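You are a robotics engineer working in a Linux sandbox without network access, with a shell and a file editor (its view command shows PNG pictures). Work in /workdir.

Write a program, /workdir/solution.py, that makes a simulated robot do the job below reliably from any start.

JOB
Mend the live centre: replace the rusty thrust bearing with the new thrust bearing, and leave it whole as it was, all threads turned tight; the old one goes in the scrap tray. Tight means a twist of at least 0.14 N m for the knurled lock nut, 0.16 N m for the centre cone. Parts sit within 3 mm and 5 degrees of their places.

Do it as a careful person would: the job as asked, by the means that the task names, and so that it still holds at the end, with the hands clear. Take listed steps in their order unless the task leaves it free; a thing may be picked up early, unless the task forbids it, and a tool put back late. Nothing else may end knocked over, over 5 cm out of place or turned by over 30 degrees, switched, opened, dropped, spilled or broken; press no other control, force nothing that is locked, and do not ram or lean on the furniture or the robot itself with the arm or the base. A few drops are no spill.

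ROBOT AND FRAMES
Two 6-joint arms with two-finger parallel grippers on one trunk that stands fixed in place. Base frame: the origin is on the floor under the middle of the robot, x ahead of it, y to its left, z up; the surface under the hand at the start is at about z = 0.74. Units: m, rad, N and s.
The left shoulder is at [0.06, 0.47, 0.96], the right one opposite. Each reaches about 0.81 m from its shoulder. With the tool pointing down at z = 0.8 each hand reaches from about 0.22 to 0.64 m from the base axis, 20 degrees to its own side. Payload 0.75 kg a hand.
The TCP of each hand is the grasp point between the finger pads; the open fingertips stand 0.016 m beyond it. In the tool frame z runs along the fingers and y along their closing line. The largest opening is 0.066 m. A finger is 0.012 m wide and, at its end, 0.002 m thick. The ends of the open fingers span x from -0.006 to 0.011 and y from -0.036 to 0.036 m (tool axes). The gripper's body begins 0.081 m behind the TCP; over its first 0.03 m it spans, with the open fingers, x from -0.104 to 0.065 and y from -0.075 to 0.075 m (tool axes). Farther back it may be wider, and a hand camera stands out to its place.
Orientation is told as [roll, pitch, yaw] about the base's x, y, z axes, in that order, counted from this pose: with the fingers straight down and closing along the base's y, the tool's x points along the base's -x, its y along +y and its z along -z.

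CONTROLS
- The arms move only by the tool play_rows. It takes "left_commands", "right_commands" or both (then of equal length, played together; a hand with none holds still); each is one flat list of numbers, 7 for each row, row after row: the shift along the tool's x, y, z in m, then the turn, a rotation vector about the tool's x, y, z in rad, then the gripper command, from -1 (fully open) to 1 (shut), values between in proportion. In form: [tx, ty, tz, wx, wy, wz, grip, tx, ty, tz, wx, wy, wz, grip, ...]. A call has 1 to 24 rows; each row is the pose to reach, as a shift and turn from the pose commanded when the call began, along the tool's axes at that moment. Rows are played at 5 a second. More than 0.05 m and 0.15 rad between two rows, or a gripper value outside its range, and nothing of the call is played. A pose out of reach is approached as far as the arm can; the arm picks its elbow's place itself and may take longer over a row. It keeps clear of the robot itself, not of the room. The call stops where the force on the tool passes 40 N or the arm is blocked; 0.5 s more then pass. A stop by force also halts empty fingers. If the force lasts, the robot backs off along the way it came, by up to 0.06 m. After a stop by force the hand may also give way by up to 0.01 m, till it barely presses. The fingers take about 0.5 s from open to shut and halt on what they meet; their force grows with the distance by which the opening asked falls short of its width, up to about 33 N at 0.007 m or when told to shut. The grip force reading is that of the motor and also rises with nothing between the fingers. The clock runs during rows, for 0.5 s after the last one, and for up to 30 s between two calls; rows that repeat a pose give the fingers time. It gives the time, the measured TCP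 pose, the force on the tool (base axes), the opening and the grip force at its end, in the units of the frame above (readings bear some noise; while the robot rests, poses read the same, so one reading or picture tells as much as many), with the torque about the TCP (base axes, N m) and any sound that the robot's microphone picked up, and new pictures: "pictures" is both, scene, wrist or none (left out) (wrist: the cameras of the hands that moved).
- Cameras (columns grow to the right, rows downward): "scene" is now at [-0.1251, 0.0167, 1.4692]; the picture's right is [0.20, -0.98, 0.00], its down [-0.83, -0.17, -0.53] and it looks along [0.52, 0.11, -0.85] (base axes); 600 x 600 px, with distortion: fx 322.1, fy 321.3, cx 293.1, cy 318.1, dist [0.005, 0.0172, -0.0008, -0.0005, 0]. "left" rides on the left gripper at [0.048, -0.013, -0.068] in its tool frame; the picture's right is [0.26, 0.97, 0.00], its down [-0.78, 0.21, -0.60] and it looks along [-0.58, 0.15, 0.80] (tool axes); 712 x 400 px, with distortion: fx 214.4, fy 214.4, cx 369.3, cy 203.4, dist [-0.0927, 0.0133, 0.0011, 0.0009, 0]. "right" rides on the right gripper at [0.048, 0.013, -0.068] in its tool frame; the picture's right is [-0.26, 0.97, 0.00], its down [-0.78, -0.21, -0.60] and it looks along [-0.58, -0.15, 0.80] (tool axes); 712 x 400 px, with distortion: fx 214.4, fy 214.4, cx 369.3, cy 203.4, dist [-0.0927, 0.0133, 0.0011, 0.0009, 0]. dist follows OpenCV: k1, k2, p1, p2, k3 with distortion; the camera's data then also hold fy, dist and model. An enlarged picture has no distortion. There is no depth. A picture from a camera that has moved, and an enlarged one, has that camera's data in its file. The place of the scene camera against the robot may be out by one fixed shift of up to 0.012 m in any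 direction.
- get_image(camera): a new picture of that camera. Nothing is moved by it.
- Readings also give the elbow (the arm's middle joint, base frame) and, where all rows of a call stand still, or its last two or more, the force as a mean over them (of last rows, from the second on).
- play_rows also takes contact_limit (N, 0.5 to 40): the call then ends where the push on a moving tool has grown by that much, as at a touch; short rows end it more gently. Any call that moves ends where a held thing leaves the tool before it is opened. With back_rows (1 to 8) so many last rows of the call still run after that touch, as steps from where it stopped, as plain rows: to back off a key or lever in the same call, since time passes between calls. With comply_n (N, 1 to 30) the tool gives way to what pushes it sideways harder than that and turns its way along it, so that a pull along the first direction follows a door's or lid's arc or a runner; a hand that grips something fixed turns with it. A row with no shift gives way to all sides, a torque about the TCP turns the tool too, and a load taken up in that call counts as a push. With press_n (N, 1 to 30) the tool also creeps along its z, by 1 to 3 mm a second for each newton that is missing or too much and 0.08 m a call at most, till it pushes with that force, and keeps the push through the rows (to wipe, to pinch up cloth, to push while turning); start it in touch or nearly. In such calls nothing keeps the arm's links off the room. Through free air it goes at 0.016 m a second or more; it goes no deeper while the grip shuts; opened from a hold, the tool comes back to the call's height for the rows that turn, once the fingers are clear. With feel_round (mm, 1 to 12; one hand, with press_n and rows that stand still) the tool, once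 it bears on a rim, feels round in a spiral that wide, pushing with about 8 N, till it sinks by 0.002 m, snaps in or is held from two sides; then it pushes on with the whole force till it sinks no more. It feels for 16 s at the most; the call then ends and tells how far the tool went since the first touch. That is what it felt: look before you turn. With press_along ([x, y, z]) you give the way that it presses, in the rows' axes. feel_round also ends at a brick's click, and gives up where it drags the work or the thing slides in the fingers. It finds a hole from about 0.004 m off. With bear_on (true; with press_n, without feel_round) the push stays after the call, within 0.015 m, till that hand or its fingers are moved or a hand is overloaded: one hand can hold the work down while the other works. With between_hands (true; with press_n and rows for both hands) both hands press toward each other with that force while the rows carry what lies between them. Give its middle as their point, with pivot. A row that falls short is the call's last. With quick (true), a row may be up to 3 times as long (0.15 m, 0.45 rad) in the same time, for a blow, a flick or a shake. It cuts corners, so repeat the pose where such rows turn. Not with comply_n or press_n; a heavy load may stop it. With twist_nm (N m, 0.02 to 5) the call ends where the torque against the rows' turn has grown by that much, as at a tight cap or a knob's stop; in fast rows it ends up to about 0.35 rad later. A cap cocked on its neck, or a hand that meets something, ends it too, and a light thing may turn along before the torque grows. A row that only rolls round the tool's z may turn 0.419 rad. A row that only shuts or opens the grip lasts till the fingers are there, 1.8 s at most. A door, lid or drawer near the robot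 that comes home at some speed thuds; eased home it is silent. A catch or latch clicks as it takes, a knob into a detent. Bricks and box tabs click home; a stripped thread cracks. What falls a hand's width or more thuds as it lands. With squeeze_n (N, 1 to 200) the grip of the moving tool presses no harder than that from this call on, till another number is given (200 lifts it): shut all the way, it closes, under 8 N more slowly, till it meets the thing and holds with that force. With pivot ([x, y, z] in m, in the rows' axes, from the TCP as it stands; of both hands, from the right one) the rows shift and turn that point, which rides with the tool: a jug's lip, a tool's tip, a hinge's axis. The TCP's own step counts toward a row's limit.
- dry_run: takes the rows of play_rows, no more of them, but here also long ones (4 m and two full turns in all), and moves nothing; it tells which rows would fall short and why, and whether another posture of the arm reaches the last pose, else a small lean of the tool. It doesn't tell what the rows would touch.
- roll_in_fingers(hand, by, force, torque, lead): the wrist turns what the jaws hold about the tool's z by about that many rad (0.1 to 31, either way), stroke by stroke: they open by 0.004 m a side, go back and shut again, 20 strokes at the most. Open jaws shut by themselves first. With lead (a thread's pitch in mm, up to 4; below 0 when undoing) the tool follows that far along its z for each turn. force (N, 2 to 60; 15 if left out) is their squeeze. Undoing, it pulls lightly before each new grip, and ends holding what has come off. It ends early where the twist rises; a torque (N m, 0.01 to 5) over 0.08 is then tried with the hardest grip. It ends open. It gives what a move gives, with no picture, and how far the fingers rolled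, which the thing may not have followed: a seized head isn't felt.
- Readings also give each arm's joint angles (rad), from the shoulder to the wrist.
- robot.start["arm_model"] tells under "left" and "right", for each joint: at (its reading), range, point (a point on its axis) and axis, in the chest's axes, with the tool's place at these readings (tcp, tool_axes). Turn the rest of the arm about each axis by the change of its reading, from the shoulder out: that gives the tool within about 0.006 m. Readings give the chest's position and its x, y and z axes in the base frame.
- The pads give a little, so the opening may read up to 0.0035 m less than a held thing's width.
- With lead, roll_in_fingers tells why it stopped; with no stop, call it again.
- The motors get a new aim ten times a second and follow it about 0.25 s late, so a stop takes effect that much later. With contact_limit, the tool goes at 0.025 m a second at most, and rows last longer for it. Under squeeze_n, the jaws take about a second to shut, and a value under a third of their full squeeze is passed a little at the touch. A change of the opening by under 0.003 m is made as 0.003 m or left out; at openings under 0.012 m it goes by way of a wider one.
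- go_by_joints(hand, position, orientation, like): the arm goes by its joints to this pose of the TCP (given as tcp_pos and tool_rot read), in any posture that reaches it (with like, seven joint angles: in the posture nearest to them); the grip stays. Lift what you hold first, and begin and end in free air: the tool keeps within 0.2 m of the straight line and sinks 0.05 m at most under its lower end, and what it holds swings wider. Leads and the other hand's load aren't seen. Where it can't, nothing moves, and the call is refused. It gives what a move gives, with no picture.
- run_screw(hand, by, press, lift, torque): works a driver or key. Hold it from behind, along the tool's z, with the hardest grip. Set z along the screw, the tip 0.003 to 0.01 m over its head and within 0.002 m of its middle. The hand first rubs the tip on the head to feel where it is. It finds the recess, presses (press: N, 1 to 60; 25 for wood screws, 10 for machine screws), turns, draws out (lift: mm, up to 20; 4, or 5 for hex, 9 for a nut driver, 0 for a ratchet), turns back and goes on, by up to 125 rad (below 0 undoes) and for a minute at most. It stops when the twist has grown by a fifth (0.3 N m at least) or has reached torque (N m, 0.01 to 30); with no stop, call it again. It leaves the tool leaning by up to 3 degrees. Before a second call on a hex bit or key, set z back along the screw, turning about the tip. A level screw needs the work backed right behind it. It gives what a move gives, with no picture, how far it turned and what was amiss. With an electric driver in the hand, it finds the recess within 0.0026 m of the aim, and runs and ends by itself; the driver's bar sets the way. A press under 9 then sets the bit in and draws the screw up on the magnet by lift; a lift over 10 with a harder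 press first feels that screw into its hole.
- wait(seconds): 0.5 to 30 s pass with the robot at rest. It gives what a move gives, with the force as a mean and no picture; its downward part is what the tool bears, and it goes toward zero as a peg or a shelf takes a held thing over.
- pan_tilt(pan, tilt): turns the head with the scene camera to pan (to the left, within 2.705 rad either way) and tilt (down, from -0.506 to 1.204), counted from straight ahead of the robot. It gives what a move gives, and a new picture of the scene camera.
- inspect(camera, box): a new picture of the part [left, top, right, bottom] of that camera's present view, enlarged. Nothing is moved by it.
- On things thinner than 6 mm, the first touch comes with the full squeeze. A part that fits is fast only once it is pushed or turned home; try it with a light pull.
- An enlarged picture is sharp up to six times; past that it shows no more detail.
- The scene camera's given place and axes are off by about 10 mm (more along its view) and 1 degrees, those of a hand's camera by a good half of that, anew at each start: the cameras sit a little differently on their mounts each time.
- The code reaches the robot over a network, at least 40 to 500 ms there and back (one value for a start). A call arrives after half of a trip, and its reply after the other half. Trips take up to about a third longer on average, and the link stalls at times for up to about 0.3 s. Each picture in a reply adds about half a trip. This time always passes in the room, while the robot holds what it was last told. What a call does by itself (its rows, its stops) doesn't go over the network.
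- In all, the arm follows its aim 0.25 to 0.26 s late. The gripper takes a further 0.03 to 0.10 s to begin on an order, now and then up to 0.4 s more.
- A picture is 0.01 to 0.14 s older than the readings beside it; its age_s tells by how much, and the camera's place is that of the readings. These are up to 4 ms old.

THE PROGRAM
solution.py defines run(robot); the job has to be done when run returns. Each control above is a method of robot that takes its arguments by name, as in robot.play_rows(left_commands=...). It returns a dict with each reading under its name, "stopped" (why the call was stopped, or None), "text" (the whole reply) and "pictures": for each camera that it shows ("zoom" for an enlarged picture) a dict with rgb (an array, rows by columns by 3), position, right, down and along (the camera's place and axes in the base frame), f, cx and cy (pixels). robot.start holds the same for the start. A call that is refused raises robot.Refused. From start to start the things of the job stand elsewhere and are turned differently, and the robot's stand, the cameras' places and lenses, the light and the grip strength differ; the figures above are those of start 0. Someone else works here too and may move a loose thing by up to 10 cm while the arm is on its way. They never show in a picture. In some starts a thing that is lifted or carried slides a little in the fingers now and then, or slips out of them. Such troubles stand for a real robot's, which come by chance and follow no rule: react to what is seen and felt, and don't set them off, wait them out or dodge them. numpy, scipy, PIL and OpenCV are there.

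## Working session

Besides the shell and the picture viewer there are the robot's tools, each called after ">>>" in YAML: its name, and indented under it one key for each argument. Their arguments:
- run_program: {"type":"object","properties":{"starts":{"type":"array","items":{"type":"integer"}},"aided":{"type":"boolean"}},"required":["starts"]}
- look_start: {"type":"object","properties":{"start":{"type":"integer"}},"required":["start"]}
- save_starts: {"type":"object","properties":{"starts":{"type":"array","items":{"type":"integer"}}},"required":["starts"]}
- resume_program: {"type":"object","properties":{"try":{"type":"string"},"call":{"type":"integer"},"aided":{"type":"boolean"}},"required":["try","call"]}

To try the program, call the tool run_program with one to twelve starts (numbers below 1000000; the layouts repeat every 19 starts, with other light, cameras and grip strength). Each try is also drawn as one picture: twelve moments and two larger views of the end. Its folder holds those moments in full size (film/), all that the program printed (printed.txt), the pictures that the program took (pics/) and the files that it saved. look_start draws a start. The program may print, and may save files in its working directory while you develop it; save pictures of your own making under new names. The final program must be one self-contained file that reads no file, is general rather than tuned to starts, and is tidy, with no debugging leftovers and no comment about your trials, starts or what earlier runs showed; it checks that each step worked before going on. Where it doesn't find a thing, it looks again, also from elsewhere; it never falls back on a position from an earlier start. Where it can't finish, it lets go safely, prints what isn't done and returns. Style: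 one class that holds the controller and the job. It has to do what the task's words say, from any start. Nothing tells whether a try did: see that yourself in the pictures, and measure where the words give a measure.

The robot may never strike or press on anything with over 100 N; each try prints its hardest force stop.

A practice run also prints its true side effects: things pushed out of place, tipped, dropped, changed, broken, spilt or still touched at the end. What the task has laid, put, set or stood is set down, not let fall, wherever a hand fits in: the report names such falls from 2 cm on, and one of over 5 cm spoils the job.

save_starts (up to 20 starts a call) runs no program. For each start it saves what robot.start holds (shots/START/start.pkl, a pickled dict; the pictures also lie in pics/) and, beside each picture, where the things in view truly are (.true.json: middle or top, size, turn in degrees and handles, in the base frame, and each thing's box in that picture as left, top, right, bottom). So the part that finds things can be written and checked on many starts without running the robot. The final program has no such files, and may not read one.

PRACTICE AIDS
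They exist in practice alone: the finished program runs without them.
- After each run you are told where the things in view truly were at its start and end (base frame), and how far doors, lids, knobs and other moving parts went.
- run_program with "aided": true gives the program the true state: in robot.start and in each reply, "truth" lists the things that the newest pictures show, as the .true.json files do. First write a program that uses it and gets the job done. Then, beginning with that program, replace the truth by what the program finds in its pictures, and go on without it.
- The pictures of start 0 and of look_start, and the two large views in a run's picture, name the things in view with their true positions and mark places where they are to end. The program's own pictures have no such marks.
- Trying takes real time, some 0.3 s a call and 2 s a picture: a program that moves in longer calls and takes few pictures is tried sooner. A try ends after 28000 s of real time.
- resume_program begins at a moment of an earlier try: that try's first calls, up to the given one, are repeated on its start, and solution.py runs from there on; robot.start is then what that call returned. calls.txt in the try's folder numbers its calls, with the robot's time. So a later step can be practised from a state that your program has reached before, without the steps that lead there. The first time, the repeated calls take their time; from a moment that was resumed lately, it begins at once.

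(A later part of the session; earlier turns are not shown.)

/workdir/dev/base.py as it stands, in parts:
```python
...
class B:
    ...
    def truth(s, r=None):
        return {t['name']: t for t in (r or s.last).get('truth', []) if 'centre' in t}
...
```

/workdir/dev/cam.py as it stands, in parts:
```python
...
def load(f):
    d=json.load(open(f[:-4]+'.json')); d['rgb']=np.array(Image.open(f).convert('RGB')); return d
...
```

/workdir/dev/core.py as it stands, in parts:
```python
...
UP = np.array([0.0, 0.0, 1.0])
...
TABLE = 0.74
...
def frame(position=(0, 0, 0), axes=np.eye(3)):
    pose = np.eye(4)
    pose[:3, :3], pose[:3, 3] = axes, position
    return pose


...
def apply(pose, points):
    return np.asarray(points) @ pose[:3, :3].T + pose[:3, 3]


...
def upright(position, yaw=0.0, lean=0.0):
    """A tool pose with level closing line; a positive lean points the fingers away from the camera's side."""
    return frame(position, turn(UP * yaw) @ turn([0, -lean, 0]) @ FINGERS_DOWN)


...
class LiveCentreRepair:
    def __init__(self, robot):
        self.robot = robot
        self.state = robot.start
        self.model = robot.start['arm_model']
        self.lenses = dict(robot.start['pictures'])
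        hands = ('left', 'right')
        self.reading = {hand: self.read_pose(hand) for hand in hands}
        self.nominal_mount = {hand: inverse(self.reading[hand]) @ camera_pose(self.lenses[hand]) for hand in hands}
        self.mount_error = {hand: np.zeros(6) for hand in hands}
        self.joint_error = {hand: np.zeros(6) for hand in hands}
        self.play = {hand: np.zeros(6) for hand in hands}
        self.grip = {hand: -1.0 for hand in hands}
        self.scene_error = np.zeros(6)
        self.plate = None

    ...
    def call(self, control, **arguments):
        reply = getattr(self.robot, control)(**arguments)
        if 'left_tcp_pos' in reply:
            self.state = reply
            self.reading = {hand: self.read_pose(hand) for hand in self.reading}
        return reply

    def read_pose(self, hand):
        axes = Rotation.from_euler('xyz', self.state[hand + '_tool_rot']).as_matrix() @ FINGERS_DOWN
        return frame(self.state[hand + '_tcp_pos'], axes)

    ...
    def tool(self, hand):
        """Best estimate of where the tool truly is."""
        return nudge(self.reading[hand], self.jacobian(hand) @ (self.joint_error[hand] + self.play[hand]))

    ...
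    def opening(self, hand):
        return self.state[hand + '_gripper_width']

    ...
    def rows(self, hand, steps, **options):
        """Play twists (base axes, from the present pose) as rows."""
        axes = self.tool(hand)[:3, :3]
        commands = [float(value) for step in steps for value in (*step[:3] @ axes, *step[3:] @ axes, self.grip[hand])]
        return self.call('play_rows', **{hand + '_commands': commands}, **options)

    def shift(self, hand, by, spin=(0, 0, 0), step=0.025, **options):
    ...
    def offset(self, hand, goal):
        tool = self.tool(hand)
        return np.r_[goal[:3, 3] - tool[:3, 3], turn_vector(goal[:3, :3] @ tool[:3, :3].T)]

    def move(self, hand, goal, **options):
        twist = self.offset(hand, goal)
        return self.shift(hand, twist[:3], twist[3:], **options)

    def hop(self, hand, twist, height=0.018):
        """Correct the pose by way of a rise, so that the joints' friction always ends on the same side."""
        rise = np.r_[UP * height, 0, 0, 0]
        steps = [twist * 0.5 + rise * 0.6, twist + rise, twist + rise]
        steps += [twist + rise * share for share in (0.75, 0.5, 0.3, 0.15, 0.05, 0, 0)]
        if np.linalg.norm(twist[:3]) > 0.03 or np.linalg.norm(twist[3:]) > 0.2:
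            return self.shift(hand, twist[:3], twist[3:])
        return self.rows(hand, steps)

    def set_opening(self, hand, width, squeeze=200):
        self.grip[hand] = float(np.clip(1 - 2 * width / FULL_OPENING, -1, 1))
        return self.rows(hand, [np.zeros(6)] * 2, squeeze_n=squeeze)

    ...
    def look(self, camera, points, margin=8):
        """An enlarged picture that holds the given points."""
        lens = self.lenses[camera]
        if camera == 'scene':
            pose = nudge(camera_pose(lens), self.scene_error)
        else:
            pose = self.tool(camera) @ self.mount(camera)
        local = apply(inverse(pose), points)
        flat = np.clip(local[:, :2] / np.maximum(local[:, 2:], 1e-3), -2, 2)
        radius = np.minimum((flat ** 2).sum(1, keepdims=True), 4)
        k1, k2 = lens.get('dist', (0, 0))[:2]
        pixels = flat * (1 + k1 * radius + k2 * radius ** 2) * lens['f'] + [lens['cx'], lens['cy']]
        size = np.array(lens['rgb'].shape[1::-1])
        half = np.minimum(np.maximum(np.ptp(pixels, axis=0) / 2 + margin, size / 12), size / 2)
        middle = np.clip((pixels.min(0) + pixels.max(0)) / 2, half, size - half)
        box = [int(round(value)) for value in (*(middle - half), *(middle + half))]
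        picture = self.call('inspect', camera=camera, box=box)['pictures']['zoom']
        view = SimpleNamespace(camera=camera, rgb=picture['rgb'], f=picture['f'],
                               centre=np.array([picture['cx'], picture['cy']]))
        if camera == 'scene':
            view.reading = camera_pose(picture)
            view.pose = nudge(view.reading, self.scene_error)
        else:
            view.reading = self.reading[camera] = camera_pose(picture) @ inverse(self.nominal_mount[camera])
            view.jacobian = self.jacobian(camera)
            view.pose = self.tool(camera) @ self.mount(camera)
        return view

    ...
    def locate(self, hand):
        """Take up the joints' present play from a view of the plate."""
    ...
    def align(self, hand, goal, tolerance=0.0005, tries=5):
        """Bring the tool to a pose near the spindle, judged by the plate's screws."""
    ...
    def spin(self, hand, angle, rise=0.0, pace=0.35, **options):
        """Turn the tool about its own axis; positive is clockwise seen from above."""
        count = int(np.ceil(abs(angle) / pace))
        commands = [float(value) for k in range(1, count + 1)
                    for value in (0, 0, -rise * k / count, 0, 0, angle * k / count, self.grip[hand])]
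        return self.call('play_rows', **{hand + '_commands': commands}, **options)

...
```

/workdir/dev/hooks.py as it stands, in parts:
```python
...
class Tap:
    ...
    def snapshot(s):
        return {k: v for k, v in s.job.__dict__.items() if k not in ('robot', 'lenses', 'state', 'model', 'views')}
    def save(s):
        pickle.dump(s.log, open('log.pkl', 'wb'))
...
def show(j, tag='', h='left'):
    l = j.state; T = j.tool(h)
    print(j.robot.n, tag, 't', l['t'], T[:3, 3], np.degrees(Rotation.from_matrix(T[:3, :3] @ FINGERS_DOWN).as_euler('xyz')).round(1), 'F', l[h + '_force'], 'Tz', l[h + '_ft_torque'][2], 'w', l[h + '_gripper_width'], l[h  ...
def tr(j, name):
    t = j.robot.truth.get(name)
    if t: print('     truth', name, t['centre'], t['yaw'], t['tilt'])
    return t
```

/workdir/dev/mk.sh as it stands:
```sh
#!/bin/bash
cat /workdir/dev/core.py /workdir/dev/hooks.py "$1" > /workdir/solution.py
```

```bash
cd /workdir; grep -v locate runs/008_start0/printed.txt | cut -c1-150 | head -105
```

```text
mount left [-1.3892 -3.2773 -1.5939] [ 0.1692  0.297  -0.0923] 91
joints left [-1.4349 -3.5564 -1.5923] [ 0.044   0.2904 -0.0932] [ 0.0644  0.3053 -0.5746 -0.6567  0.671   0.0303] [0.43 0.13 0.74] -3.0934118188908598
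  align [ 1.1 -4.4 -8.8] [ 0.4  0.7 -0.1]
  align [-4.4  2.9 -4.7] [ 0.5  0.6 -0.2]
  align [ 0.5  1.2 -1.7] [-0.  -0.2  0.2]
  align [1.3 0.5 1.6] [ 0.1 -0.1  0.2]
  align [0.6 0.5 0.8] [ 0. -0.  0.]
  align [-0.7  1.4 -1.5] [ 0.1  0.1 -0. ]
  align [ 1.6 -1.4  3.2] [-0.2 -0.3 -0. ]
  align [-0.9  0.3 -1.8] [-0.1 -0.1 -0.1]
36 shut t 52.1 [0.4303 0.1301 0.8516] [  -0.    -0.1 -148.9] F [-3.9, 2.5, 0.5] Tz -0.02 w 0.0418 32.5
37 break t 53.0 [0.4302 0.1301 0.8516] [  -0.    -0.1 -146.8] F [1.5, -0.6, 1.5] Tz -0.3 w 0.0418 33.4
38 break t 53.7 [0.4303 0.1301 0.8516] [  -0.1    0.1 -142.3] F [2.1, -0.7, 2.9] Tz -0.3 w 0.0418 33.0
39 break t 54.5 [0.4303 0.1301 0.8516] [  -0.    -0.  -137.1] F [3.3, -3.1, 4.4] Tz -0.26 w 0.0418 33.2
40 break t 55.4 [0.4302 0.1301 0.8516] [  -0.1    0.  -132.3] F [2.7, -2.9, 3.9] Tz -0.19 w 0.0418 33.0
41 break t 56.2 [0.4302 0.1301 0.8516] [  -0.     0.1 -127.6] F [0.5, -1.3, 3.6] Tz -0.18 w 0.0418 33.1
42 break t 57.0 [0.4302 0.1301 0.8517] [  -0.1   -0.  -122.2] F [2.2, -3.2, 4.3] Tz -0.1 w 0.0418 32.9
43 turned t 60.0 [0.43   0.1296 0.8526] [  0.    0.1 107.2] F [-3.2, 2.1, 0.4] Tz -0.04 w 0.0418 32.9
44 pull t 62.2 [0.429  0.1325 0.8588] [  0.5  -1.7 107.6] F [5.9, -5.6, -19.5] Tz 0.0 w 0.0418 33.4
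     truth centre cone [0.43, 0.13, 0.866] 166.0 0
47 open t 65.6 [0.429  0.1326 0.8584] [  0.2  -0.8 107.6] F [-1.1, 2.0, -1.3] Tz 0.0 w 0.0596 0.0
49 shut t 70.0 [0.4309 0.1303 0.8538] [  -0.1    0.  -148.8] F [1.0, -1.8, 7.2] Tz 0.03 w 0.0403 32.7
50 turned t 73.2 [0.4304 0.129  0.8543] [  0.1  -0.  107.3] F [2.0, -1.1, 7.6] Tz -0.02 w 0.0403 33.3
51 pull t 75.4 [0.4291 0.1315 0.8594] [  0.6  -1.2 107.7] F [6.9, -6.6, -23.9] Tz -0.05 w 0.0403 32.7
     truth centre cone [0.43, 0.13, 0.868] 63.0 0
54 open t 78.8 [0.4291 0.1316 0.8592] [  0.4  -0.6 107.9] F [-1.6, 2.6, -0.1] Tz -0.01 w 0.0603 0.1
  align [-2.7  0.4  0.4] [-0.1  0.2 -0.3]
  align [-1.2 -0.6 -1.6] [-0.   0.2  0.1]
59 shut t 86.3 [0.4307 0.1305 0.8558] [   0.1    0.1 -149.1] F [-0.8, 1.3, 4.0] Tz 0.03 w 0.0418 32.7
60 turned t 89.5 [0.4302 0.1291 0.8565] [ -0.1   0.4 107. ] F [0.8, -1.2, 0.1] Tz 0.0 w 0.0418 32.9
61 pull t 91.7 [0.4284 0.1341 0.8623] [  0.7  -1.5 107.4] F [4.6, -4.3, -21.4] Tz 0.0 w 0.0403 29.1
     truth centre cone [0.43, 0.13, 0.869] -28.0 0
64 open t 95.5 [0.4284 0.1338 0.8622] [  0.4  -1.  107.4] F [-0.7, 1.2, 0.6] Tz -0.01 w 0.0605 0.0
66 shut t 99.9 [0.4304 0.1302 0.8558] [  -0.    -0.  -148.8] F [0.7, 0.0, 6.4] Tz 0.04 w 0.0418 33.1
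67 turned t 103.2 [0.4302 0.1293 0.8567] [  0.2  -0.1 107. ] F [-3.1, 4.3, 1.8] Tz -0.04 w 0.0418 33.0
68 pull t 105.4 [0.4289 0.1324 0.8622] [  0.7  -1.2 107.3] F [8.1, -7.0, -18.9] Tz -0.02 w 0.0418 33.5
     truth centre cone [0.43, 0.13, 0.87] -130.0 0
71 open t 109.2 [0.4291 0.1323 0.8618] [  0.4  -0.6 107.4] F [-1.9, 1.7, -0.9] Tz 0.01 w 0.0596 0.1
  align [-1.2 -0.1  0.7] [-0.2 -0.1 -0.3]
  align [-0.9  0.2 -0.9] [-0.   0.1  0.3]
76 shut t 116.7 [0.4303 0.1303 0.8571] [   0.1    0.1 -149.3] F [1.4, -0.1, 4.2] Tz 0.04 w 0.0405 32.7
77 turned t 120.0 [0.4298 0.1294 0.8574] [ -0.1   0.  106.6] F [2.3, -1.3, 0.5] Tz -0.05 w 0.0405 32.8
78 pull t 122.2 [0.4287 0.1307 0.867 ] [  0.7  -1.2 107.2] F [8.0, -7.2, -11.5] Tz -0.07 w 0.0403 32.0
     truth centre cone [0.429, 0.131, 0.879] 124.0 1
81 lifted t 126.7 [0.4253 0.1337 0.9256] [ 1.5  1.9 -0.3] F [1.9, -1.8, -7.4] Tz 0.01 w 0.0403 31.9
     truth centre cone [0.426, 0.133, 0.938] 15.0 1
85 over t 131.7 [0.4822 0.4182 0.8176] [-1.1 -1.6 -0.1] F [0.1, -0.8, -2.3] Tz 0.02 w 0.0403 31.4
     truth centre cone [0.48, 0.417, 0.83] 16.0 3
87 play_rows STOPPED stopped in row 13 (left hand): the force on the tool changed by as much as was asked; the commanded pose now l
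87 down t 135.0 [0.4838 0.4175 0.7831] [-0.8 -1.6 -0. ] F [-0.7, 0.7, -2.7] Tz 0.03 w 0.0403 32.3
     truth centre cone [0.483, 0.416, 0.796] 15.0 0
  align [ -4.1  -2.6 -11.4] [-0.5  1.9 -0.3]
  align [-1.4  1.6 -3.3] [ 0.   0.5 -0.5]
  align [ 0.4  0.6 -4.2] [-0.   0.1 -0. ]
  align [ 0.4 -0.7  0.4] [-0.1 -0.  -0. ]
  align [-0.9  0.5 -0.3] [-0.1 -0.1 -0. ]
  align [-0.3 -0.   1.9] [-0.1 -0.1 -0. ]
  align [ 0.5 -0.6  2.5] [-0.2 -0.2 -0. ]
  align [-0.6  0.3  0. ] [ 0.  0. -0.]
111 shut t 165.3 [0.4308 0.1302 0.8803] [  -0.1   -0.  -148.9] F [-1.8, 1.1, -0.2] Tz 0.01 w 0.0258 32.8
112 break t 166.1 [0.4305 0.1301 0.8802] [  -0.1   -0.  -146.4] F [-2.1, 1.5, 0.1] Tz -0.18 w 0.0258 32.5
113 break t 166.9 [0.4305 0.13   0.8802] [  -0.1   -0.  -141. ] F [1.0, -0.9, -0.4] Tz -0.14 w 0.0254 32.6
114 break t 167.7 [0.4311 0.1306 0.8802] [  -0.1   -0.1 -137.1] F [2.6, -1.3, 2.7] Tz -0.22 w 0.0252 32.4
115 break t 168.5 [0.4311 0.1307 0.8802] [  -0.1    0.1 -132.6] F [-0.3, 0.6, 0.0] Tz -0.24 w 0.0252 32.9
116 break t 169.3 [0.431  0.1308 0.8802] [  -0.2    0.  -128. ] F [-3.0, 3.2, 0.1] Tz -0.25 w 0.0252 33.5
117 break t 170.1 [0.431  0.1308 0.8802] [  -0.1    0.1 -123.4] F [2.5, -0.6, 3.5] Tz -0.22 w 0.0252 33.3
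118 turned t 173.1 [0.4304 0.1287 0.881 ] [  0.1   0.2 107. ] F [2.1, -1.8, -0.3] Tz -0.04 w 0.0252 32.0
119 pull t 175.3 [0.4294 0.1306 0.8902] [  0.7  -1.  107.6] F [5.4, -5.4, -21.6] Tz 0.02 w 0.0252 33.0
     truth knurled lock nut [0.43, 0.13, 0.872] 152.0 0
122 play_rows STOPPED stopped in row 4 (left hand): the held thing left the tool; the commanded pose is now the measured one
122 lifted t 179.2 [0.4267 0.1311 0.9214] [ 0.8  1.  -0.1] F [1.2, -1.6, 1.1] Tz 0.04 w 0.0 25.8
     truth knurled lock nut [0.43, 0.13, 0.871] 45.0 0
126 over t 183.6 [0.3838 0.3062 0.7912] [-0.9 -0.9 -0.1] F [0.3, 0.1, 2.0] Tz 0.04 w 0.0 26.2
     truth knurled lock nut [0.43, 0.13, 0.871] 45.0 0
128 play_rows STOPPED stopped in row 12 (left hand): the force on the tool changed by as much as was asked; the commanded pose now l
128 down t 186.7 [0.3845 0.3056 0.7599] [-1.  -1.1 -0.1] F [-1.8, 0.1, 0.9] Tz -0.01 w 0.0 25.7
     truth knurled lock nut [0.43, 0.13, 0.871] 45.0 0
  align [ -4.1  -0.9 -12. ] [ 0.1  1.2 -0.3]
  align [-2.   0.2 -3.3] [-0.   0.4 -0.1]
     truth sealed ball bearing [0.43, 0.13, 0.858] 169.0 0
  align [-0.2  0.4 -1.7] [ 0.   0.2 -0.1]
  align [ 1.4  1.3 -0.3] [ 0.3 -0.3  0.2]
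  align [0.6 0.8 0.3] [ 0.3 -0.3  0.2]
  align [-0.7 -1.2  0.1] [-0.4  0.1 -0.3]
  align [-0.1 -0.2  1.4] [-0.  0.  0.]
  align [-0.6  0.3 -0.2] [0. 0. 0.]
152 shut t 215.2 [0.4326 0.1297 0.8704] [-0.  -0.1  0. ] F [1.0, -0.1, 4.3] Tz 0.0 w 0.0304 19.3
     truth sealed ball bearing [0.43, 0.13, 0.857] 169.0 0
154 play_rows STOPPED stopped in row 8 (left hand): the held thing left the tool; the commanded pose is now the measured one
154 lifted t 218.0 [0.4246 0.1298 0.8889] [ 1.7  2.3 -0.2] F [0.5, -2.1, -1.9] Tz 0.0 w 0.0254 17.6
     truth sealed ball bearing [0.43, 0.13, 0.858] 161.0 0
157 play_rows STOPPED stopped in row 4 (left hand): the held thing left the tool; the commanded pose is now the measured one
158 over t 222.7 [0.4319 0.3053 0.7862] [-0.6 -0.2 -0.4] F [1.2, -0.3, 1.7] Tz -0.03 w 0.0 25.5
     truth sealed ball bearing [0.43, 0.13, 0.858] 161.0 0
160 play_rows STOPPED stopped in row 11 (left hand): the force on the tool changed by as much as was asked; the commanded pose now l
160 down t 225.5 [0.4319 0.3056 0.7599] [-0.6 -0.1 -0.3] F [0.5, 0.5, 2.3] Tz -0.05 w 0.0 25.9
     truth sealed ball bearing [0.43, 0.13, 0.858] 161.0 0
  align [ -3.4  -2.4 -12.6] [-0.1  1.8 -0.3]
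  align [-1.   2.2 -2.1] [ 0.2 -0.1  0.2]
     truth brass spacer [0.43, 0.13, 0.845] 169.0 0
  align [-0.2  1.5 -1.8] [0.2 0.  0.2]
  align [0.5 0.2 0.3] [-0.1 -0.  -0.1]
  align [-0.1  0.6 -0.7] [ 0.   0.  -0.1]
  align [0.3 0.1 0.2] [-0.1 -0.1 -0.1]
180 shut t 248.6 [0.4318 0.1298 0.856 ] [0.  0.  0.1] F [0.2, -1.4, 3.6] Tz -0.02 w 0.0283 18.9
```

```bash
cd /workdir; python3 - <<'E'
import pickle
L=pickle.load(open('runs/008_start0/log.pkl','rb'))
S=set()
for n,name,kw,d in L:
    if d.get('stopped') and d['stopped'][30:80] not in S: S.add(d['stopped'][30:80]); print(n,d['stopped'])
E
cat > dev/e6.py <<'E'
def run(robot):
    tap = Tap(robot); j = tap.job = LiveCentreRepair(tap)
    try: go(j, tap)
    finally: tap.save()
def go(j, tap):
    h = 'left'
    c = np.array(tap.truth['centre cone']['centre']); j.plate = frame([c[0], c[1], TABLE])
    j.move('right', upright([0.3, -0.35, 1.05]))
    goal = upright([c[0]-0.07, c[1]+0.1, 0.89]); j.move(h, upright(goal[:3,3]+[0,0,.1])); j.move(h, goal); j.move(h, goal)
    Z = np.r_[UP, 0, 0, 0]
    def rep(tag, steps, n=6):
        P = []
        for i in range(n):
            j.rows(h, steps); a = j.offset(h, goal); j.call('wait', seconds=0.5); b = j.offset(h, goal)
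            P.append(np.r_[a[:3], b[:3], b[3:]] * 1e3)
        P = np.array(P); print(tag, 'mean', P[1:].mean(0).round(1), 'std', P[1:].std(0).round(2))
    rep('hop', [Z * 0.018 * s for s in (0.6, 1, 1, .75, .5, .3, .15, .05, 0, 0)])
    rep('slow', [Z * 0.018 * s for s in [0.6, 1, 1] + list(np.linspace(1, 0, 20))])
    rep('slow2', [Z * 0.018 * s for s in [0.6, 1, 1] + list(np.linspace(1, 0, 20) ** 2)])
    rep('dith1', [Z * 0.010 * (1 - k / 16) * (-1) ** k for k in range(17)])
    rep('dith2', [Z * 0.010 * (1 - k / 22) * np.cos(k * np.pi / 2) for k in range(23)])
    X = np.array([1., 0, 0, 0, 0, 0]); Y = np.array([0, 1., 0, 0, 0, 0])
    rep('dith3', [(Z * 0.010 * np.cos(k * np.pi / 2) + X * 0.005 * np.sin(k * np.pi / 2) + Y * 0.003 * np.cos(k * 2.2)) * (1 - k / 22) for k in range(23)])
    rep('spin', [np.r_[0, 0, 0, 0, 0, 0.12 * (k % 2)] for k in range(13)])
    rep('still', [np.zeros(6)] * 20)
    print(j.state['left_joint angles'])
E
dev/mk.sh dev/e6.py
```

```text
87 stopped in row 13 (left hand): the force on the tool changed by as much as was asked; the commanded pose now lies on the row's line, as far along as the tool got
122 stopped in row 4 (left hand): the held thing left the tool; the commanded pose is now the measured one
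182 stopped in row 8 (left hand): the force on the tool passed its limit at 55 N (the readings are from after the stop); the commanded pose is now the measured one
210 stopped in row 14 (left hand): the held thing left the tool; the commanded pose is now the measured one
```

>>> run_program:
  starts: [0,3,14]
  aided: true

```text
start 0: the program ran to its end; ended at 271 s after 100 calls; force stops 0; side effects: none; picture: runs/009_start0/film.png
truly, at the start (base frame, m): thrust bearing middle [0.309, 0.144, 0.747], turned 104.0 degrees; centre cone middle [0.43, 0.13, 0.865], turned -90.0 degrees; scrap tray top [0.423, -0.107, 0.744], turned 67.0 degrees; scrap tray middle [0.423, -0.107, 0.755], turned 67.0 degrees; green parts tray middle [0.43, 0.355, 0.746], turned -90.0 degrees
truly, at the end (base frame, m): thrust bearing middle [0.309, 0.144, 0.747], turned 104.0 degrees; centre cone middle [0.43, 0.13, 0.865], turned -90.0 degrees; scrap tray top [0.423, -0.107, 0.744], turned 67.0 degrees; green parts tray middle [0.43, 0.355, 0.746], turned -90.0 degrees; leaflet middle [0.704, 0.122, 0.873], turned -100.0 degrees; scrap tray middle [0.423, -0.107, 0.755], turned 67.0 degrees
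hop mean [ 1.3 -1.9  0.6  1.4 -2.   0.8 -2.  -2.  -0.4] std [0.36 0.21 0.41 0.36 0.21 0.4  0.   0.   0.8 ]
slow mean [ 0.9 -2.1  0.6  1.  -2.2  0.8  0.  -2.  -2. ] std [0.17 0.23 0.37 0.17 0.23 0.37 0.   0.   0.  ]
slow2 mean [ 0.8 -2.2  1.   0.9 -2.2  1.2 -0.8 -2.4 -2. ] std [0.08 0.12 0.5  0.1  0.1  0.48 0.98 0.8  0.  ]
dith1 mean [ 2.5 -3.5  5.1  2.4 -3.4  5.1 -6.6 -9.8 -2. ] std [0.52 0.45 0.26 0.42 0.41 0.27 1.5  0.98 0.01]
dith2 mean [  2.5  -3.6   6.1   2.5  -3.6   6.   -8.8 -11.6  -1.9] std [0.37 0.21 0.38 0.32 0.17 0.35 0.98 1.63 0.01]
dith3 mean [  2.3  -3.8   7.2   2.3  -3.8   7.1  -9.6 -13.   -1.9] std [0.48 0.2  0.51 0.47 0.17 0.48 1.36 1.27 0.01]
spin mean [ 2.5 -3.1  6.4  2.5 -3.1  6.4 -7.4 -8.4 -9.4] std [0.31 0.34 0.22 0.26 0.36 0.23 1.19 1.03 2.41]
still mean [ 2.8 -3.1  5.8  2.8 -3.   5.8 -7.  -6.2 -9. ] std [0.06 0.05 0.14 0.06 0.08 0.14 0.   0.98 0.  ]
[0.674, 0.225, 0.0, 1.888, -0.002, 1.037, 0.682]

start 3: the program ran to its end; ended at 272 s after 100 calls; force stops 0; side effects: none; picture: runs/009_start3/film.png
truly, at the start (base frame, m): thrust bearing middle [0.546, 0.111, 0.747], turned 99.0 degrees; centre cone middle [0.48, 0.18, 0.865], turned -90.0 degrees; scrap tray top [0.451, -0.072, 0.744], turned 47.0 degrees; scrap tray middle [0.451, -0.072, 0.755], turned 47.0 degrees; green parts tray middle [0.48, 0.405, 0.746], turned -90.0 degrees
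truly, at the end (base frame, m): thrust bearing middle [0.546, 0.111, 0.747], turned 99.0 degrees; centre cone middle [0.48, 0.18, 0.865], turned -90.0 degrees; scrap tray top [0.451, -0.072, 0.744], turned 47.0 degrees; green parts tray middle [0.48, 0.405, 0.746], turned -90.0 degrees; scrap tray middle [0.451, -0.072, 0.755], turned 47.0 degrees; leaflet middle [0.754, 0.069, 0.873], turned -75.0 degrees
hop mean [ 1.   0.9  1.1  1.1  0.8  1.3  2.   2.  -5. ] std [0.33 0.21 0.39 0.33 0.23 0.39 0.   0.   0.  ]
slow mean [ 1.4  1.   1.2  1.6  0.9  1.5  2.   2.  -5. ] std [0.27 0.2  0.34 0.23 0.2  0.31 0.   0.   0.  ]
slow2 mean [ 1.2  1.   1.4  1.4  0.9  1.7  1.6  1.6 -5.8] std [0.34 0.24 0.27 0.35 0.24 0.24 0.8  0.8  0.98]
dith1 mean [ 2.9  0.2  6.2  3.   0.2  6.2 -3.4 -7.2 -6.4] std [0.19 0.07 0.25 0.19 0.08 0.25 0.49 0.4  0.8 ]
dith2 mean [  3.4  -0.2   7.3   3.4  -0.2   7.2  -4.6 -10.6  -5.4] std [0.15 0.22 0.42 0.12 0.19 0.38 0.8  1.36 0.8 ]
dith3 mean [  3.5  -0.2   7.9   3.6  -0.2   7.9  -5.4 -11.6  -5.4] std [0.26 0.39 0.35 0.25 0.37 0.34 0.79 0.8  0.79]
spin mean [  2.8   0.1   6.8   2.8   0.1   6.8  -2.5 -10.8 -10.2] std [0.34 0.16 0.15 0.23 0.07 0.12 0.49 1.94 1.83]
still mean [ 2.7  0.   6.4  2.7  0.   6.4 -3.  -7.4 -5. ] std [0.04 0.   0.05 0.05 0.   0.05 0.   0.8  0.  ]
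[0.501, 0.271, 0.0, 1.822, 0.0, 1.058, 0.504]

start 14: the program ran to its end; ended at 277 s after 100 calls; force stops 0; side effects: none; picture: runs/009_start14/film.png
truly, at the start (base frame, m): thrust bearing middle [0.335, 0.042, 0.747], turned -30.0 degrees; centre cone middle [0.33, 0.18, 0.865], turned -90.0 degrees; scrap tray top [0.41, -0.09, 0.744], turned -90.0 degrees; scrap tray middle [0.41, -0.09, 0.755], turned -90.0 degrees; leaflet middle [0.572, 0.223, 0.873], turned -89.0 degrees; green parts tray middle [0.33, 0.405, 0.746], turned -90.0 degrees
truly, at the end (base frame, m): thrust bearing middle [0.335, 0.042, 0.747], turned -30.0 degrees; centre cone middle [0.33, 0.18, 0.865], turned -90.0 degrees; scrap tray top [0.41, -0.09, 0.744], turned -90.0 degrees; green parts tray middle [0.33, 0.405, 0.746], turned -90.0 degrees; leaflet middle [0.572, 0.223, 0.873], turned -89.0 degrees; scrap tray middle [0.41, -0.09, 0.755], turned -90.0 degrees
hop mean [ 2.1 -0.1  0.2  2.3 -0.3  0.4  2.   4.  -1.2] std [0.37 0.33 0.34 0.32 0.3  0.33 0.   0.   0.98]
slow mean [ 2.1  0.1  0.2  2.3 -0.1  0.5  2.   4.  -0.8] std [0.26 0.2  0.24 0.2  0.16 0.32 0.   0.   0.98]
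slow2 mean [ 2.3 -0.3  0.8  2.5 -0.4  0.9  1.6  2.8 -1.2] std [0.21 0.17 0.23 0.23 0.13 0.22 0.8  0.98 0.98]
dith1 mean [ 4.  -1.9  4.5  4.1 -1.9  4.5 -6.2 -5.  -1.4] std [0.15 0.31 0.23 0.14 0.31 0.23 1.6  1.27 0.8 ]
dith2 mean [ 4.6 -2.1  4.6  4.6 -2.1  4.6 -6.6 -6.2 -0.8] std [0.17 0.19 0.61 0.15 0.25 0.57 1.5  0.98 0.98]
dith3 mean [ 4.5 -2.1  4.4  4.5 -2.1  4.4 -6.4 -5.8 -0.4] std [0.22 0.51 0.44 0.15 0.46 0.42 0.8  0.98 0.8 ]
spin mean [ 4.2 -1.3  3.8  4.2 -1.3  3.8 -5.  -4.2 -5.8] std [0.15 0.07 0.06 0.15 0.07 0.05 0.   0.75 1.6 ]
still mean [ 4.  -1.4  3.9  4.  -1.4  3.9 -5.  -3.  -3.8] std [0.05 0.04 0.06 0.05 0.04 0.06 0.   0.   0.98]
[0.766, -0.091, 0.0, 2.299, -0.002, 0.941, 0.771]
```

```bash
cd /workdir; cat > dev/e6.py <<'E'
def run(robot):
    tap = Tap(robot); j = tap.job = LiveCentreRepair(tap)
    try: go(j, tap)
    finally: tap.save()
def go(j, tap):
    h = 'left'
    c = np.array(tap.truth['centre cone']['centre']); j.plate = frame([c[0], c[1], TABLE])
    j.move('right', upright([0.3, -0.35, 1.05]))
    goal = upright([c[0]+0.02, c[1]+0.1, 0.89]); j.move(h, upright(goal[:3,3]+[0,0,.1])); j.move(h, goal); j.move(h, goal)
    Z = np.r_[UP, 0, 0, 0]; rng = np.random.default_rng(0)
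    def rep(tag, prof, amp, n=12):
        P = []; C = []; cum = np.zeros(6)
        for i in range(n):
            t = rng.uniform(-1, 1, 6) * amp - cum; cum += t
            j.rows(h, [t * min(1, (k + 1) / 2) + Z * s for k, s in enumerate(prof)]); P.append(-j.offset(h, goal) * 1e3); C.append(cum * 1e3)
        j.rows(h, [-cum])
        E = np.array(P) - C; print(tag, 'std', E[1:].std(0).round(2)); 
        if tag == 'a': print(np.c_[np.array(C)[:, :3], (E - E.mean(0))[:, :5]].round(1))
    fast = 0.018 * np.array((0.6, 1, 1, .75, .5, .3, .15, .05, 0, 0)); slow = 0.018 * np.r_[.6, 1, 1, np.linspace(1, 0, 20) ** 2]
    rep('a', fast, np.array([.002] * 3 + [0] * 3))
    rep('b', slow, np.array([.002] * 3 + [0] * 3))
    rep('c', slow, np.array([.002] * 3 + [0.005] * 3))
    rep('d', slow * 1.7, np.array([.002] * 3 + [0] * 3))
    for i in range(3):
        j.rows(h, [Z * s for s in fast]); a = j.offset(h, goal); j.look(h, [c]); b = j.offset(h, goal); j.call('wait', seconds=0.5); print(a[:3] * 1e3, b[:3] * 1e3, j.offset(h, goal)[:3] * 1e3)
E
dev/mk.sh dev/e6.py
```

```text
(no output)
```

>>> run_program:
  starts: [0,14]
  aided: true

```text
start 0: the program ran to its end; ended at 241 s after 65 calls; force stops 0; side effects: none; picture: runs/010_start0/film.png
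truly, at the start (base frame, m): thrust bearing middle [0.309, 0.144, 0.747], turned 104.0 degrees; centre cone middle [0.43, 0.13, 0.865], turned -90.0 degrees; scrap tray top [0.423, -0.107, 0.744], turned 67.0 degrees; scrap tray middle [0.423, -0.107, 0.755], turned 67.0 degrees; green parts tray middle [0.43, 0.355, 0.746], turned -90.0 degrees
truly, at the end (base frame, m): thrust bearing middle [0.309, 0.144, 0.747], turned 104.0 degrees; centre cone middle [0.43, 0.13, 0.865], turned -90.0 degrees; scrap tray top [0.423, -0.107, 0.744], turned 67.0 degrees; green parts tray middle [0.43, 0.355, 0.746], turned -90.0 degrees; leaflet middle [0.704, 0.122, 0.873], turned -100.0 degrees; scrap tray middle [0.423, -0.107, 0.755], turned 67.0 degrees
a std [0.69 0.62 1.27 1.77 2.22 0.48]
[[ 0.5 -0.9 -1.8  0.5 -1.  -0.7  0.5 -1.6]
 [ 0.4  0.9  0.2 -1.2 -0.5 -2.5  3.5  4.4]
 [ 1.4 -1.9  0.9  0.9  0.2  1.6 -2.5 -2.6]
 [-0.8 -0.3 -1.9 -0.1  0.6 -0.5 -0.5  0.4]
 [ 0.5 -0.5  2.   0.5 -0.4  0.3 -0.5  0.4]
 [ 0.8 -0.4 -1.5 -0.7  0.1  1.  -0.5 -1.6]
 [-0.1  1.6  1.7 -1.2 -0.1 -0.5  1.5  2.4]
 [ 0.4 -0.6 -0.4  0.4  0.2  2.1 -2.5 -2.6]
 [-1.7  1.3  1.1  0.1 -0.2 -0.5  1.5  2.4]
 [-0.7 -1.4 -0.2  0.5  1.5  0.2 -0.5  0.4]
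 [-0.4 -1.2 -1.6  0.5  0.6  0.9 -1.5 -2.6]
 [-1.2  1.8 -0.5 -0.1 -0.9 -1.3  1.5  0.4]]
b std [0.33 0.6  0.86 0.65 1.44 0.5 ]
c std [0.77 0.52 0.93 1.9  2.3  2.62]
d std [0.44 0.53 0.36 0.64 1.03 0.48]
[-1.1 -3.5  1.6] [-0.8421 -3.7671  1.1083] [-0.7 -3.5  1.6]
[-0.8 -3.4  1.1] [-0.7857 -3.6979  0.8423] [-0.7 -3.5  1.4]
[-0.3 -3.7  1.8] [-0.3087 -3.9442  1.4875] [-0.2 -3.8  2. ]

start 14: the program ran to its end; ended at 245 s after 65 calls; force stops 0; side effects: none; picture: runs/010_start14/film.png
truly, at the start (base frame, m): thrust bearing middle [0.335, 0.042, 0.747], turned -30.0 degrees; centre cone middle [0.33, 0.18, 0.865], turned -90.0 degrees; scrap tray top [0.41, -0.09, 0.744], turned -90.0 degrees; scrap tray middle [0.41, -0.09, 0.755], turned -90.0 degrees; leaflet middle [0.572, 0.223, 0.873], turned -89.0 degrees; green parts tray middle [0.33, 0.405, 0.746], turned -90.0 degrees
truly, at the end (base frame, m): thrust bearing middle [0.335, 0.042, 0.747], turned -30.0 degrees; centre cone middle [0.33, 0.18, 0.865], turned -90.0 degrees; scrap tray top [0.41, -0.09, 0.744], turned -90.0 degrees; green parts tray middle [0.33, 0.405, 0.746], turned -90.0 degrees; leaflet middle [0.572, 0.223, 0.873], turned -89.0 degrees; scrap tray middle [0.41, -0.09, 0.755], turned -90.0 degrees
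a std [0.37 0.61 0.43 0.77 0.39 0.77]
[[ 0.5 -0.9 -1.8  0.5  0.1  0.9 -0.3  0.2]
 [ 0.4  0.9  0.2 -0.9 -0.5 -0.  -0.3  0.2]
 [ 1.4 -1.9  0.9  0.1  0.8 -0.7 -0.3  0.2]
 [-0.8 -0.3 -1.9 -0.3 -0.  -0.3 -0.3  0.2]
 [ 0.5 -0.5  2.   0.1 -0.8  0.5 -0.3 -0.8]
 [ 0.8 -0.4 -1.5 -0.  -0.3  0.3 -0.3  0.2]
 [-0.1  1.6  1.7 -0.3 -0.9  0.  -0.3  0.2]
 [ 0.4 -0.6 -0.4 -0.   1.  -0.2 -0.3  0.2]
 [-1.7  1.3  1.1 -0.2  0.3  0.7 -0.3 -0.8]
 [-0.7 -1.4 -0.2  0.4  0.5  0.  -0.3  0.2]
 [-0.4 -1.2 -1.6  0.   0.2 -0.7  1.7  0.2]
 [-1.2  1.8 -0.5  0.6 -0.4 -0.5  1.7  0.2]]
b std [0.3  0.61 0.33 1.54 1.29 0.  ]
c std [0.23 0.37 0.35 2.25 2.   3.07]
d std [0.33 0.59 0.32 0.79 1.31 1.  ]
[ 0.8 -0.7 -0.1] [ 0.8076 -0.4742 -0.4216] [ 1.  -0.8  0.2]
[ 1.1 -0.8 -0.3] [ 1.2136 -0.6599 -0.6146] [ 1.3 -1.   0. ]
[ 1.1 -0.9  0.1] [ 1.2101 -0.652  -0.1156] [ 1.3 -1.   0.4]
```

```bash
cd /workdir; python3 - <<'E'
s=open('dev/core.py').read()
a=s.index('    def hop(');b=s.index('    def set_opening')
s=s[:a]+'''    def hop(self, hand, twist):
        """Correct the pose by way of a rise, so that each joint's friction always ends on the same side."""
        if np.linalg.norm(twist[:3]) > 0.02 or np.linalg.norm(twist[3:]) > 0.12:
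            return self.shift(hand, twist[:3], twist[3:])
        jacobian = self.jacobian(hand)
        joints = np.linalg.solve(jacobian.T @ jacobian + 1e-4 * np.eye(6), jacobian[2] * 0.02)
        joints[0] = 0.009
        joints[1] = min(joints[1], -0.02) if joints[1] < 0.005 else max(joints[1], 0.02)
        rise = jacobian @ joints
        return self.rows(hand, [0.5 * (twist + rise), twist + rise] + [twist + rise * s ** 2 for s in np.linspace(1, 0, 12)])

'''+s[b:]
s=s.replace("size = np.array(lens['rgb'].shape[1::-1])","size = np.array(lens['size'])")
s=s.replace("self.lenses = dict(robot.start['pictures'])","self.lenses = {name: dict(picture, size=picture['rgb'].shape[1::-1], rgb=None)\n                       for name, picture in robot.start['pictures'].items()}")
open('dev/core.py','w').write(s)
s=open('dev/hooks.py').read()
s=s.replace("if k not in ('robot', 'lenses', 'state', 'model', 'views')","if k not in ('robot', 'state', 'views')")
s+='''
def main(robot, go):
    tap = Tap(robot)
    if 'SNAP' in globals():
        import base64
        j = LiveCentreRepair.__new__(LiveCentreRepair); j.__dict__.update(pickle.loads(base64.b64decode(SNAP))); j.robot = tap
        j.state = j.__dict__.pop('full_state'); tap.n = j.__dict__.pop('n0'); tap.truth.update(j.__dict__.pop('truth0')); tap.log[0] = (tap.n,) + tap.log[0][1:]
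        j.reading = {h: j.read_pose(h) for h in j.reading}
    else: j = LiveCentreRepair(tap)
    tap.job = j
    try: go(j, tap)
    finally: tap.save()
def run(robot): main(robot, go)
'''
open('dev/hooks.py','w').write(s)
E
cat > dev/res.py <<'E'
#!/usr/bin/env python3
# res.py try call exp.py : build solution.py that resumes with the job state at that call
import sys,pickle,base64
run,call,exp=sys.argv[1],int(sys.argv[2]),sys.argv[3]
L=pickle.load(open(f'/workdir/runs/{run}/log.pkl','rb'))
nxt=[e for e in L if e[0]==call+1] or [L[-1]]; cur=[e for e in L if e[0]==call][0]
snap=dict(nxt[0][3]['job']); snap['grip']=cur[3]['job']['grip']
snap['full_state']={k:v for k,v in [e for e in L if e[0]<=call and 'left_tcp_pos' in e[3]][-1][3].items() if k not in('job','cams')}
snap['n0']=call; snap['truth0']={t['name']:t for e in L if e[0]<=call for t in (e[3].get('truth') or []) if 'centre' in t}
if 'model' not in snap:
    snap['model']=L[0][3]['arm_model']; snap['lenses']={k:dict(v,size=(600,600) if k=='scene' else (712,400)) for k,v in L[0][3]['cams'].items()}
src=open('/workdir/dev/core.py').read()+open('/workdir/dev/hooks.py').read()+open(exp).read()+f'\nSNAP={base64.b64encode(pickle.dumps(snap))!r}\n'
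open('/workdir/solution.py','w').write(src)
E
chmod +x dev/res.py; sed -n '86,94p' runs/008_start0/calls.txt
cat > dev/e7.py <<'E'
def go(j, tap):
    h = 'left'; c = j.plate[:3, 3] + [0, 0, 0.125]
    def at(z, x=0.0): return upright([c[0] + x, c[1], z])
    def pic(name):
        j.look('scene', [c + [0.04, 0.04, 0.06], c - [0.04, 0.04, 0.06]]); return tr(j, name)
    def hand_pic():
        j.look(h, apply(j.tool(h), [[0.025, 0.028, 0.025], [-0.022, -0.028, 0], [-0.022, 0.028, 0], [0.025, -0.028, 0.025]]))
    def unscrew(name, strokes, w):
        j.spin(h, 2.6)
        for k in range(strokes):
            j.set_opening(h, 0); show(j, 'shut')
            j.spin(h, -4.48, rise=0.001)
            z = j.tool(h)[2, 3]
            r = j.shift(h, UP * 0.025, step=0.004, contact_limit=4); show(j, 'pull'); hand_pic(); tr(j, name)
            if not r['stopped']: j.spin(h, 1.88); return True
            j.set_opening(h, w); j.spin(h, 4.48)
            j.align(h, frame([c[0], c[1], 0.8825 + 0.001 * k], upright(c, -2.6)[:3, :3]), tries=1)
    def park(name, dx, dy, bottom, top):
        j.shift(h, UP * (top - j.tool(h)[2, 3]), step=0.006); show(j, 'lifted'); hand_pic(); j.locate(h); tr(j, name)
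        if j.opening(h) < 0.01: raise Unfinished
        j.move(h, upright([c[0] + dx, c[1] + dy, top])); j.move(h, upright([c[0] + dx, c[1] + dy, 0.744 + bottom + 0.02])); show(j, 'over'); hand_pic(); tr(j, name)
        j.shift(h, -UP * 0.04, step=0.003, contact_limit=4); show(j, 'down')
        j.set_opening(h, 0.048); j.shift(h, UP * 0.04)
        j.look(h, [[c[0] + dx + a, c[1] + dy + b, 0.75] for a in (-.04, .04) for b in (-.04, .04)]); tr(j, name)
        j.shift(h, UP * (0.92 - j.tool(h)[2, 3]))
    j.move(h, at(0.915)); j.set_opening(h, 0.048); j.align(h, at(0.915, 0.001), tries=1);  j.move(h, at(0.884, 0.001), step=0.01); j.align(h, at(0.8825, 0.001)); hand_pic()
    if not unscrew('knurled lock nut', 14, 0.045): return
    park('knurled lock nut', -0.05, 0.18, 0.019, 0.92)
    for name, zb, dx in (('sealed ball bearing', 0.8525, 0), ('brass spacer', 0.8385, 0.05), ('rusty thrust bearing', 0.8235, -0.05)):
        j.move(h, at(0.915, 0.002)); j.set_opening(h, 0.05); j.align(h, at(0.915, 0.002), tries=1); pic(name); j.move(h, at(zb + 0.02, 0.002), step=0.01); j.align(h, at(zb + 0.0185, 0.002)); hand_pic()
        j.set_opening(h, 0, 20); show(j, 'shut'); hand_pic(); tr(j, name)
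        park(name, dx, 0.18 if name[0] != 'r' else 0.26, 0.0185, 0.92)
    j.move(h, at(0.915)); j.locate(h); pic('x')
    j.move(h, upright([c[0] - 0.09, c[1], 0.86], 0, 0.7)); j.locate(h); j.look(h, [c + [0.02, 0.03, 0.02], c - [0.02, 0.03, 0.07]])
    j.move(h, at(0.93, -0.05))
E
dev/res.py 008_start0 91 dev/e7.py
```

```text
86 131.8 s inspect
87 135.0 s play_rows
88 136.2 s play_rows
89 137.2 s play_rows
90 137.3 s inspect
91 139.0 s play_rows
92 142.0 s play_rows
93 142.1 s inspect
94 144.8 s play_rows
```

>>> resume_program:
  try: "008_start0"
  call: 91
  aided: true

```text
start 0: the program ran to its end; ended at 443 s after 210 calls; force stops 0; side effects: none; picture: runs/011_start0/film.png
truly, at the start (base frame, m): thrust bearing middle [0.309, 0.144, 0.747], turned 104.0 degrees; centre cone middle [0.43, 0.13, 0.865], turned -90.0 degrees; scrap tray top [0.423, -0.107, 0.744], turned 67.0 degrees; scrap tray middle [0.423, -0.107, 0.755], turned 67.0 degrees; green parts tray middle [0.43, 0.355, 0.746], turned -90.0 degrees
truly, at the end (base frame, m): thrust bearing middle [0.309, 0.144, 0.747], turned 104.0 degrees; brass spacer middle [0.383, 0.388, 0.766], turned 68.0 degrees; sealed ball bearing middle [0.432, 0.318, 0.749], turned 65.0 degrees; knurled lock nut middle [0.379, 0.318, 0.751], turned -176.0 degrees; centre cone middle [0.483, 0.428, 0.796], turned 15.0 degrees; rusty thrust bearing middle [0.383, 0.387, 0.751], turned 165.0 degrees; scrap tray top [0.423, -0.107, 0.744], turned 67.0 degrees; scrap tray middle [0.423, -0.107, 0.755], turned 67.0 degrees; green parts tray middle [0.429, 0.369, 0.746], turned -90.0 degrees; leaflet middle [0.704, 0.122, 0.873], turned -100.0 degrees
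-0.2]
256 shut t 387.1 [0.431  0.1302 0.8536] [-0.2  0.3  0.1] F [1.2, -0.2, 2.1] Tz -0.03 w 0.0302 19.1
     truth brass spacer [0.43, 0.13, 0.845] 167.0 0
258 play_rows STOPPED stopped in row 5 (left hand): the held thing left the tool; the commanded pose is now the measured one
258 lifted t 389.2 [0.4276 0.1301 0.8616] [0.6 1.6 0. ] F [2.1, -2.3, 0.8] Tz 0.04 w 0.0214 18.8
  locate 3 [ 0.   -0.04  0.01 -0.01  0.06  0.01] 0.0
     truth brass spacer [0.43, 0.13, 0.849] 163.0 0
261 play_rows STOPPED stopped in row 5 (left hand): the held thing left the tool; the commanded pose is now the measured one
262 over t 393.9 [0.4827 0.3101 0.7799] [-0.6  0.3  0.9] F [0.5, -0.6, 1.9] Tz 0.02 w 0.0 6.3
     truth brass spacer [0.43, 0.13, 0.845] 68.0 0
264 play_rows STOPPED stopped in row 10 (left hand): the force on the tool changed by as much as was asked; the commanded pose now l
264 down t 396.5 [0.4821 0.3109 0.7601] [-0.5  0.5  0.9] F [-1.1, 1.2, -0.2] Tz 0.0 w 0.0 5.7
     truth brass spacer [0.43, 0.13, 0.845] 68.0 0
  locate 4 [-0.    0.01 -0.   -0.02 -0.   -0.01] 0.1
  align [ -6.3  -1.5 -14. ] [ 0.3  1.3 -0.2]
  locate 4 [-0.   -0.01 -0.02 -0.    0.03  0.  ] 0.2
  align [ 0.3  2.8 -3.9] [-0.   0.6  0.2]
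     truth rusty thrust bearing [0.43, 0.13, 0.831] 165.0 0
  locate 2 [-0.01 -0.05  0.01 -0.02  0.13  0.  ] 0.1
  align [-0.6  1.3 -2.1] [-0.   0.1  0.1]
  locate 2 [-0.01 -0.05  0.   -0.04  0.12 -0.02] 0.1
  align [ 0.6 -0.1  0.3] [-0.1 -0.2  0.1]
  locate 2 [-0.01 -0.06  0.01 -0.03  0.14  0.  ] 0.1
  align [-0.3 -0.2  1. ] [ 0.1 -0.1 -0.1]
282 shut t 419.9 [0.4321 0.1303 0.8402] [-0.1  0.1  0.2] F [1.2, -0.4, 4.1] Tz 0.0 w 0.0304 18.9
     truth rusty thrust bearing [0.43, 0.13, 0.831] 165.0 0
284 lifted t 423.5 [0.4293 0.1332 0.9013] [1.3 1.5 0.5] F [2.2, -1.2, -3.0] Tz 0.03 w 0.0304 19.9
  locate 3 [-0.01  0.   -0.05 -0.01  0.04 -0.01] 0.2
     truth rusty thrust bearing [0.427, 0.133, 0.891] 165.0 2
288 over t 428.5 [0.3871 0.3882 0.7885] [-1.1 -1.3  0.1] F [0.3, -0.3, 1.1] Tz 0.04 w 0.0304 19.7
     truth rusty thrust bearing [0.383, 0.388, 0.779] 165.0 2
290 play_rows STOPPED stopped in row 11 (left hand): the force on the tool changed by as much as was asked; the commanded pose now l
290 down t 431.4 [0.3868 0.3875 0.7603] [-1.  -1.1  0.1] F [0.4, 0.0, -0.4] Tz -0.02 w 0.0304 19.9
     truth rusty thrust bearing [0.383, 0.387, 0.751] 165.0 0
  locate 4 [ 0.    0.   -0.04 -0.02 -0.01 -0.01] 0.3
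  locate 4 [-0.1  -0.26  0.35  0.21 -0.33 -0.43] 3.2
```

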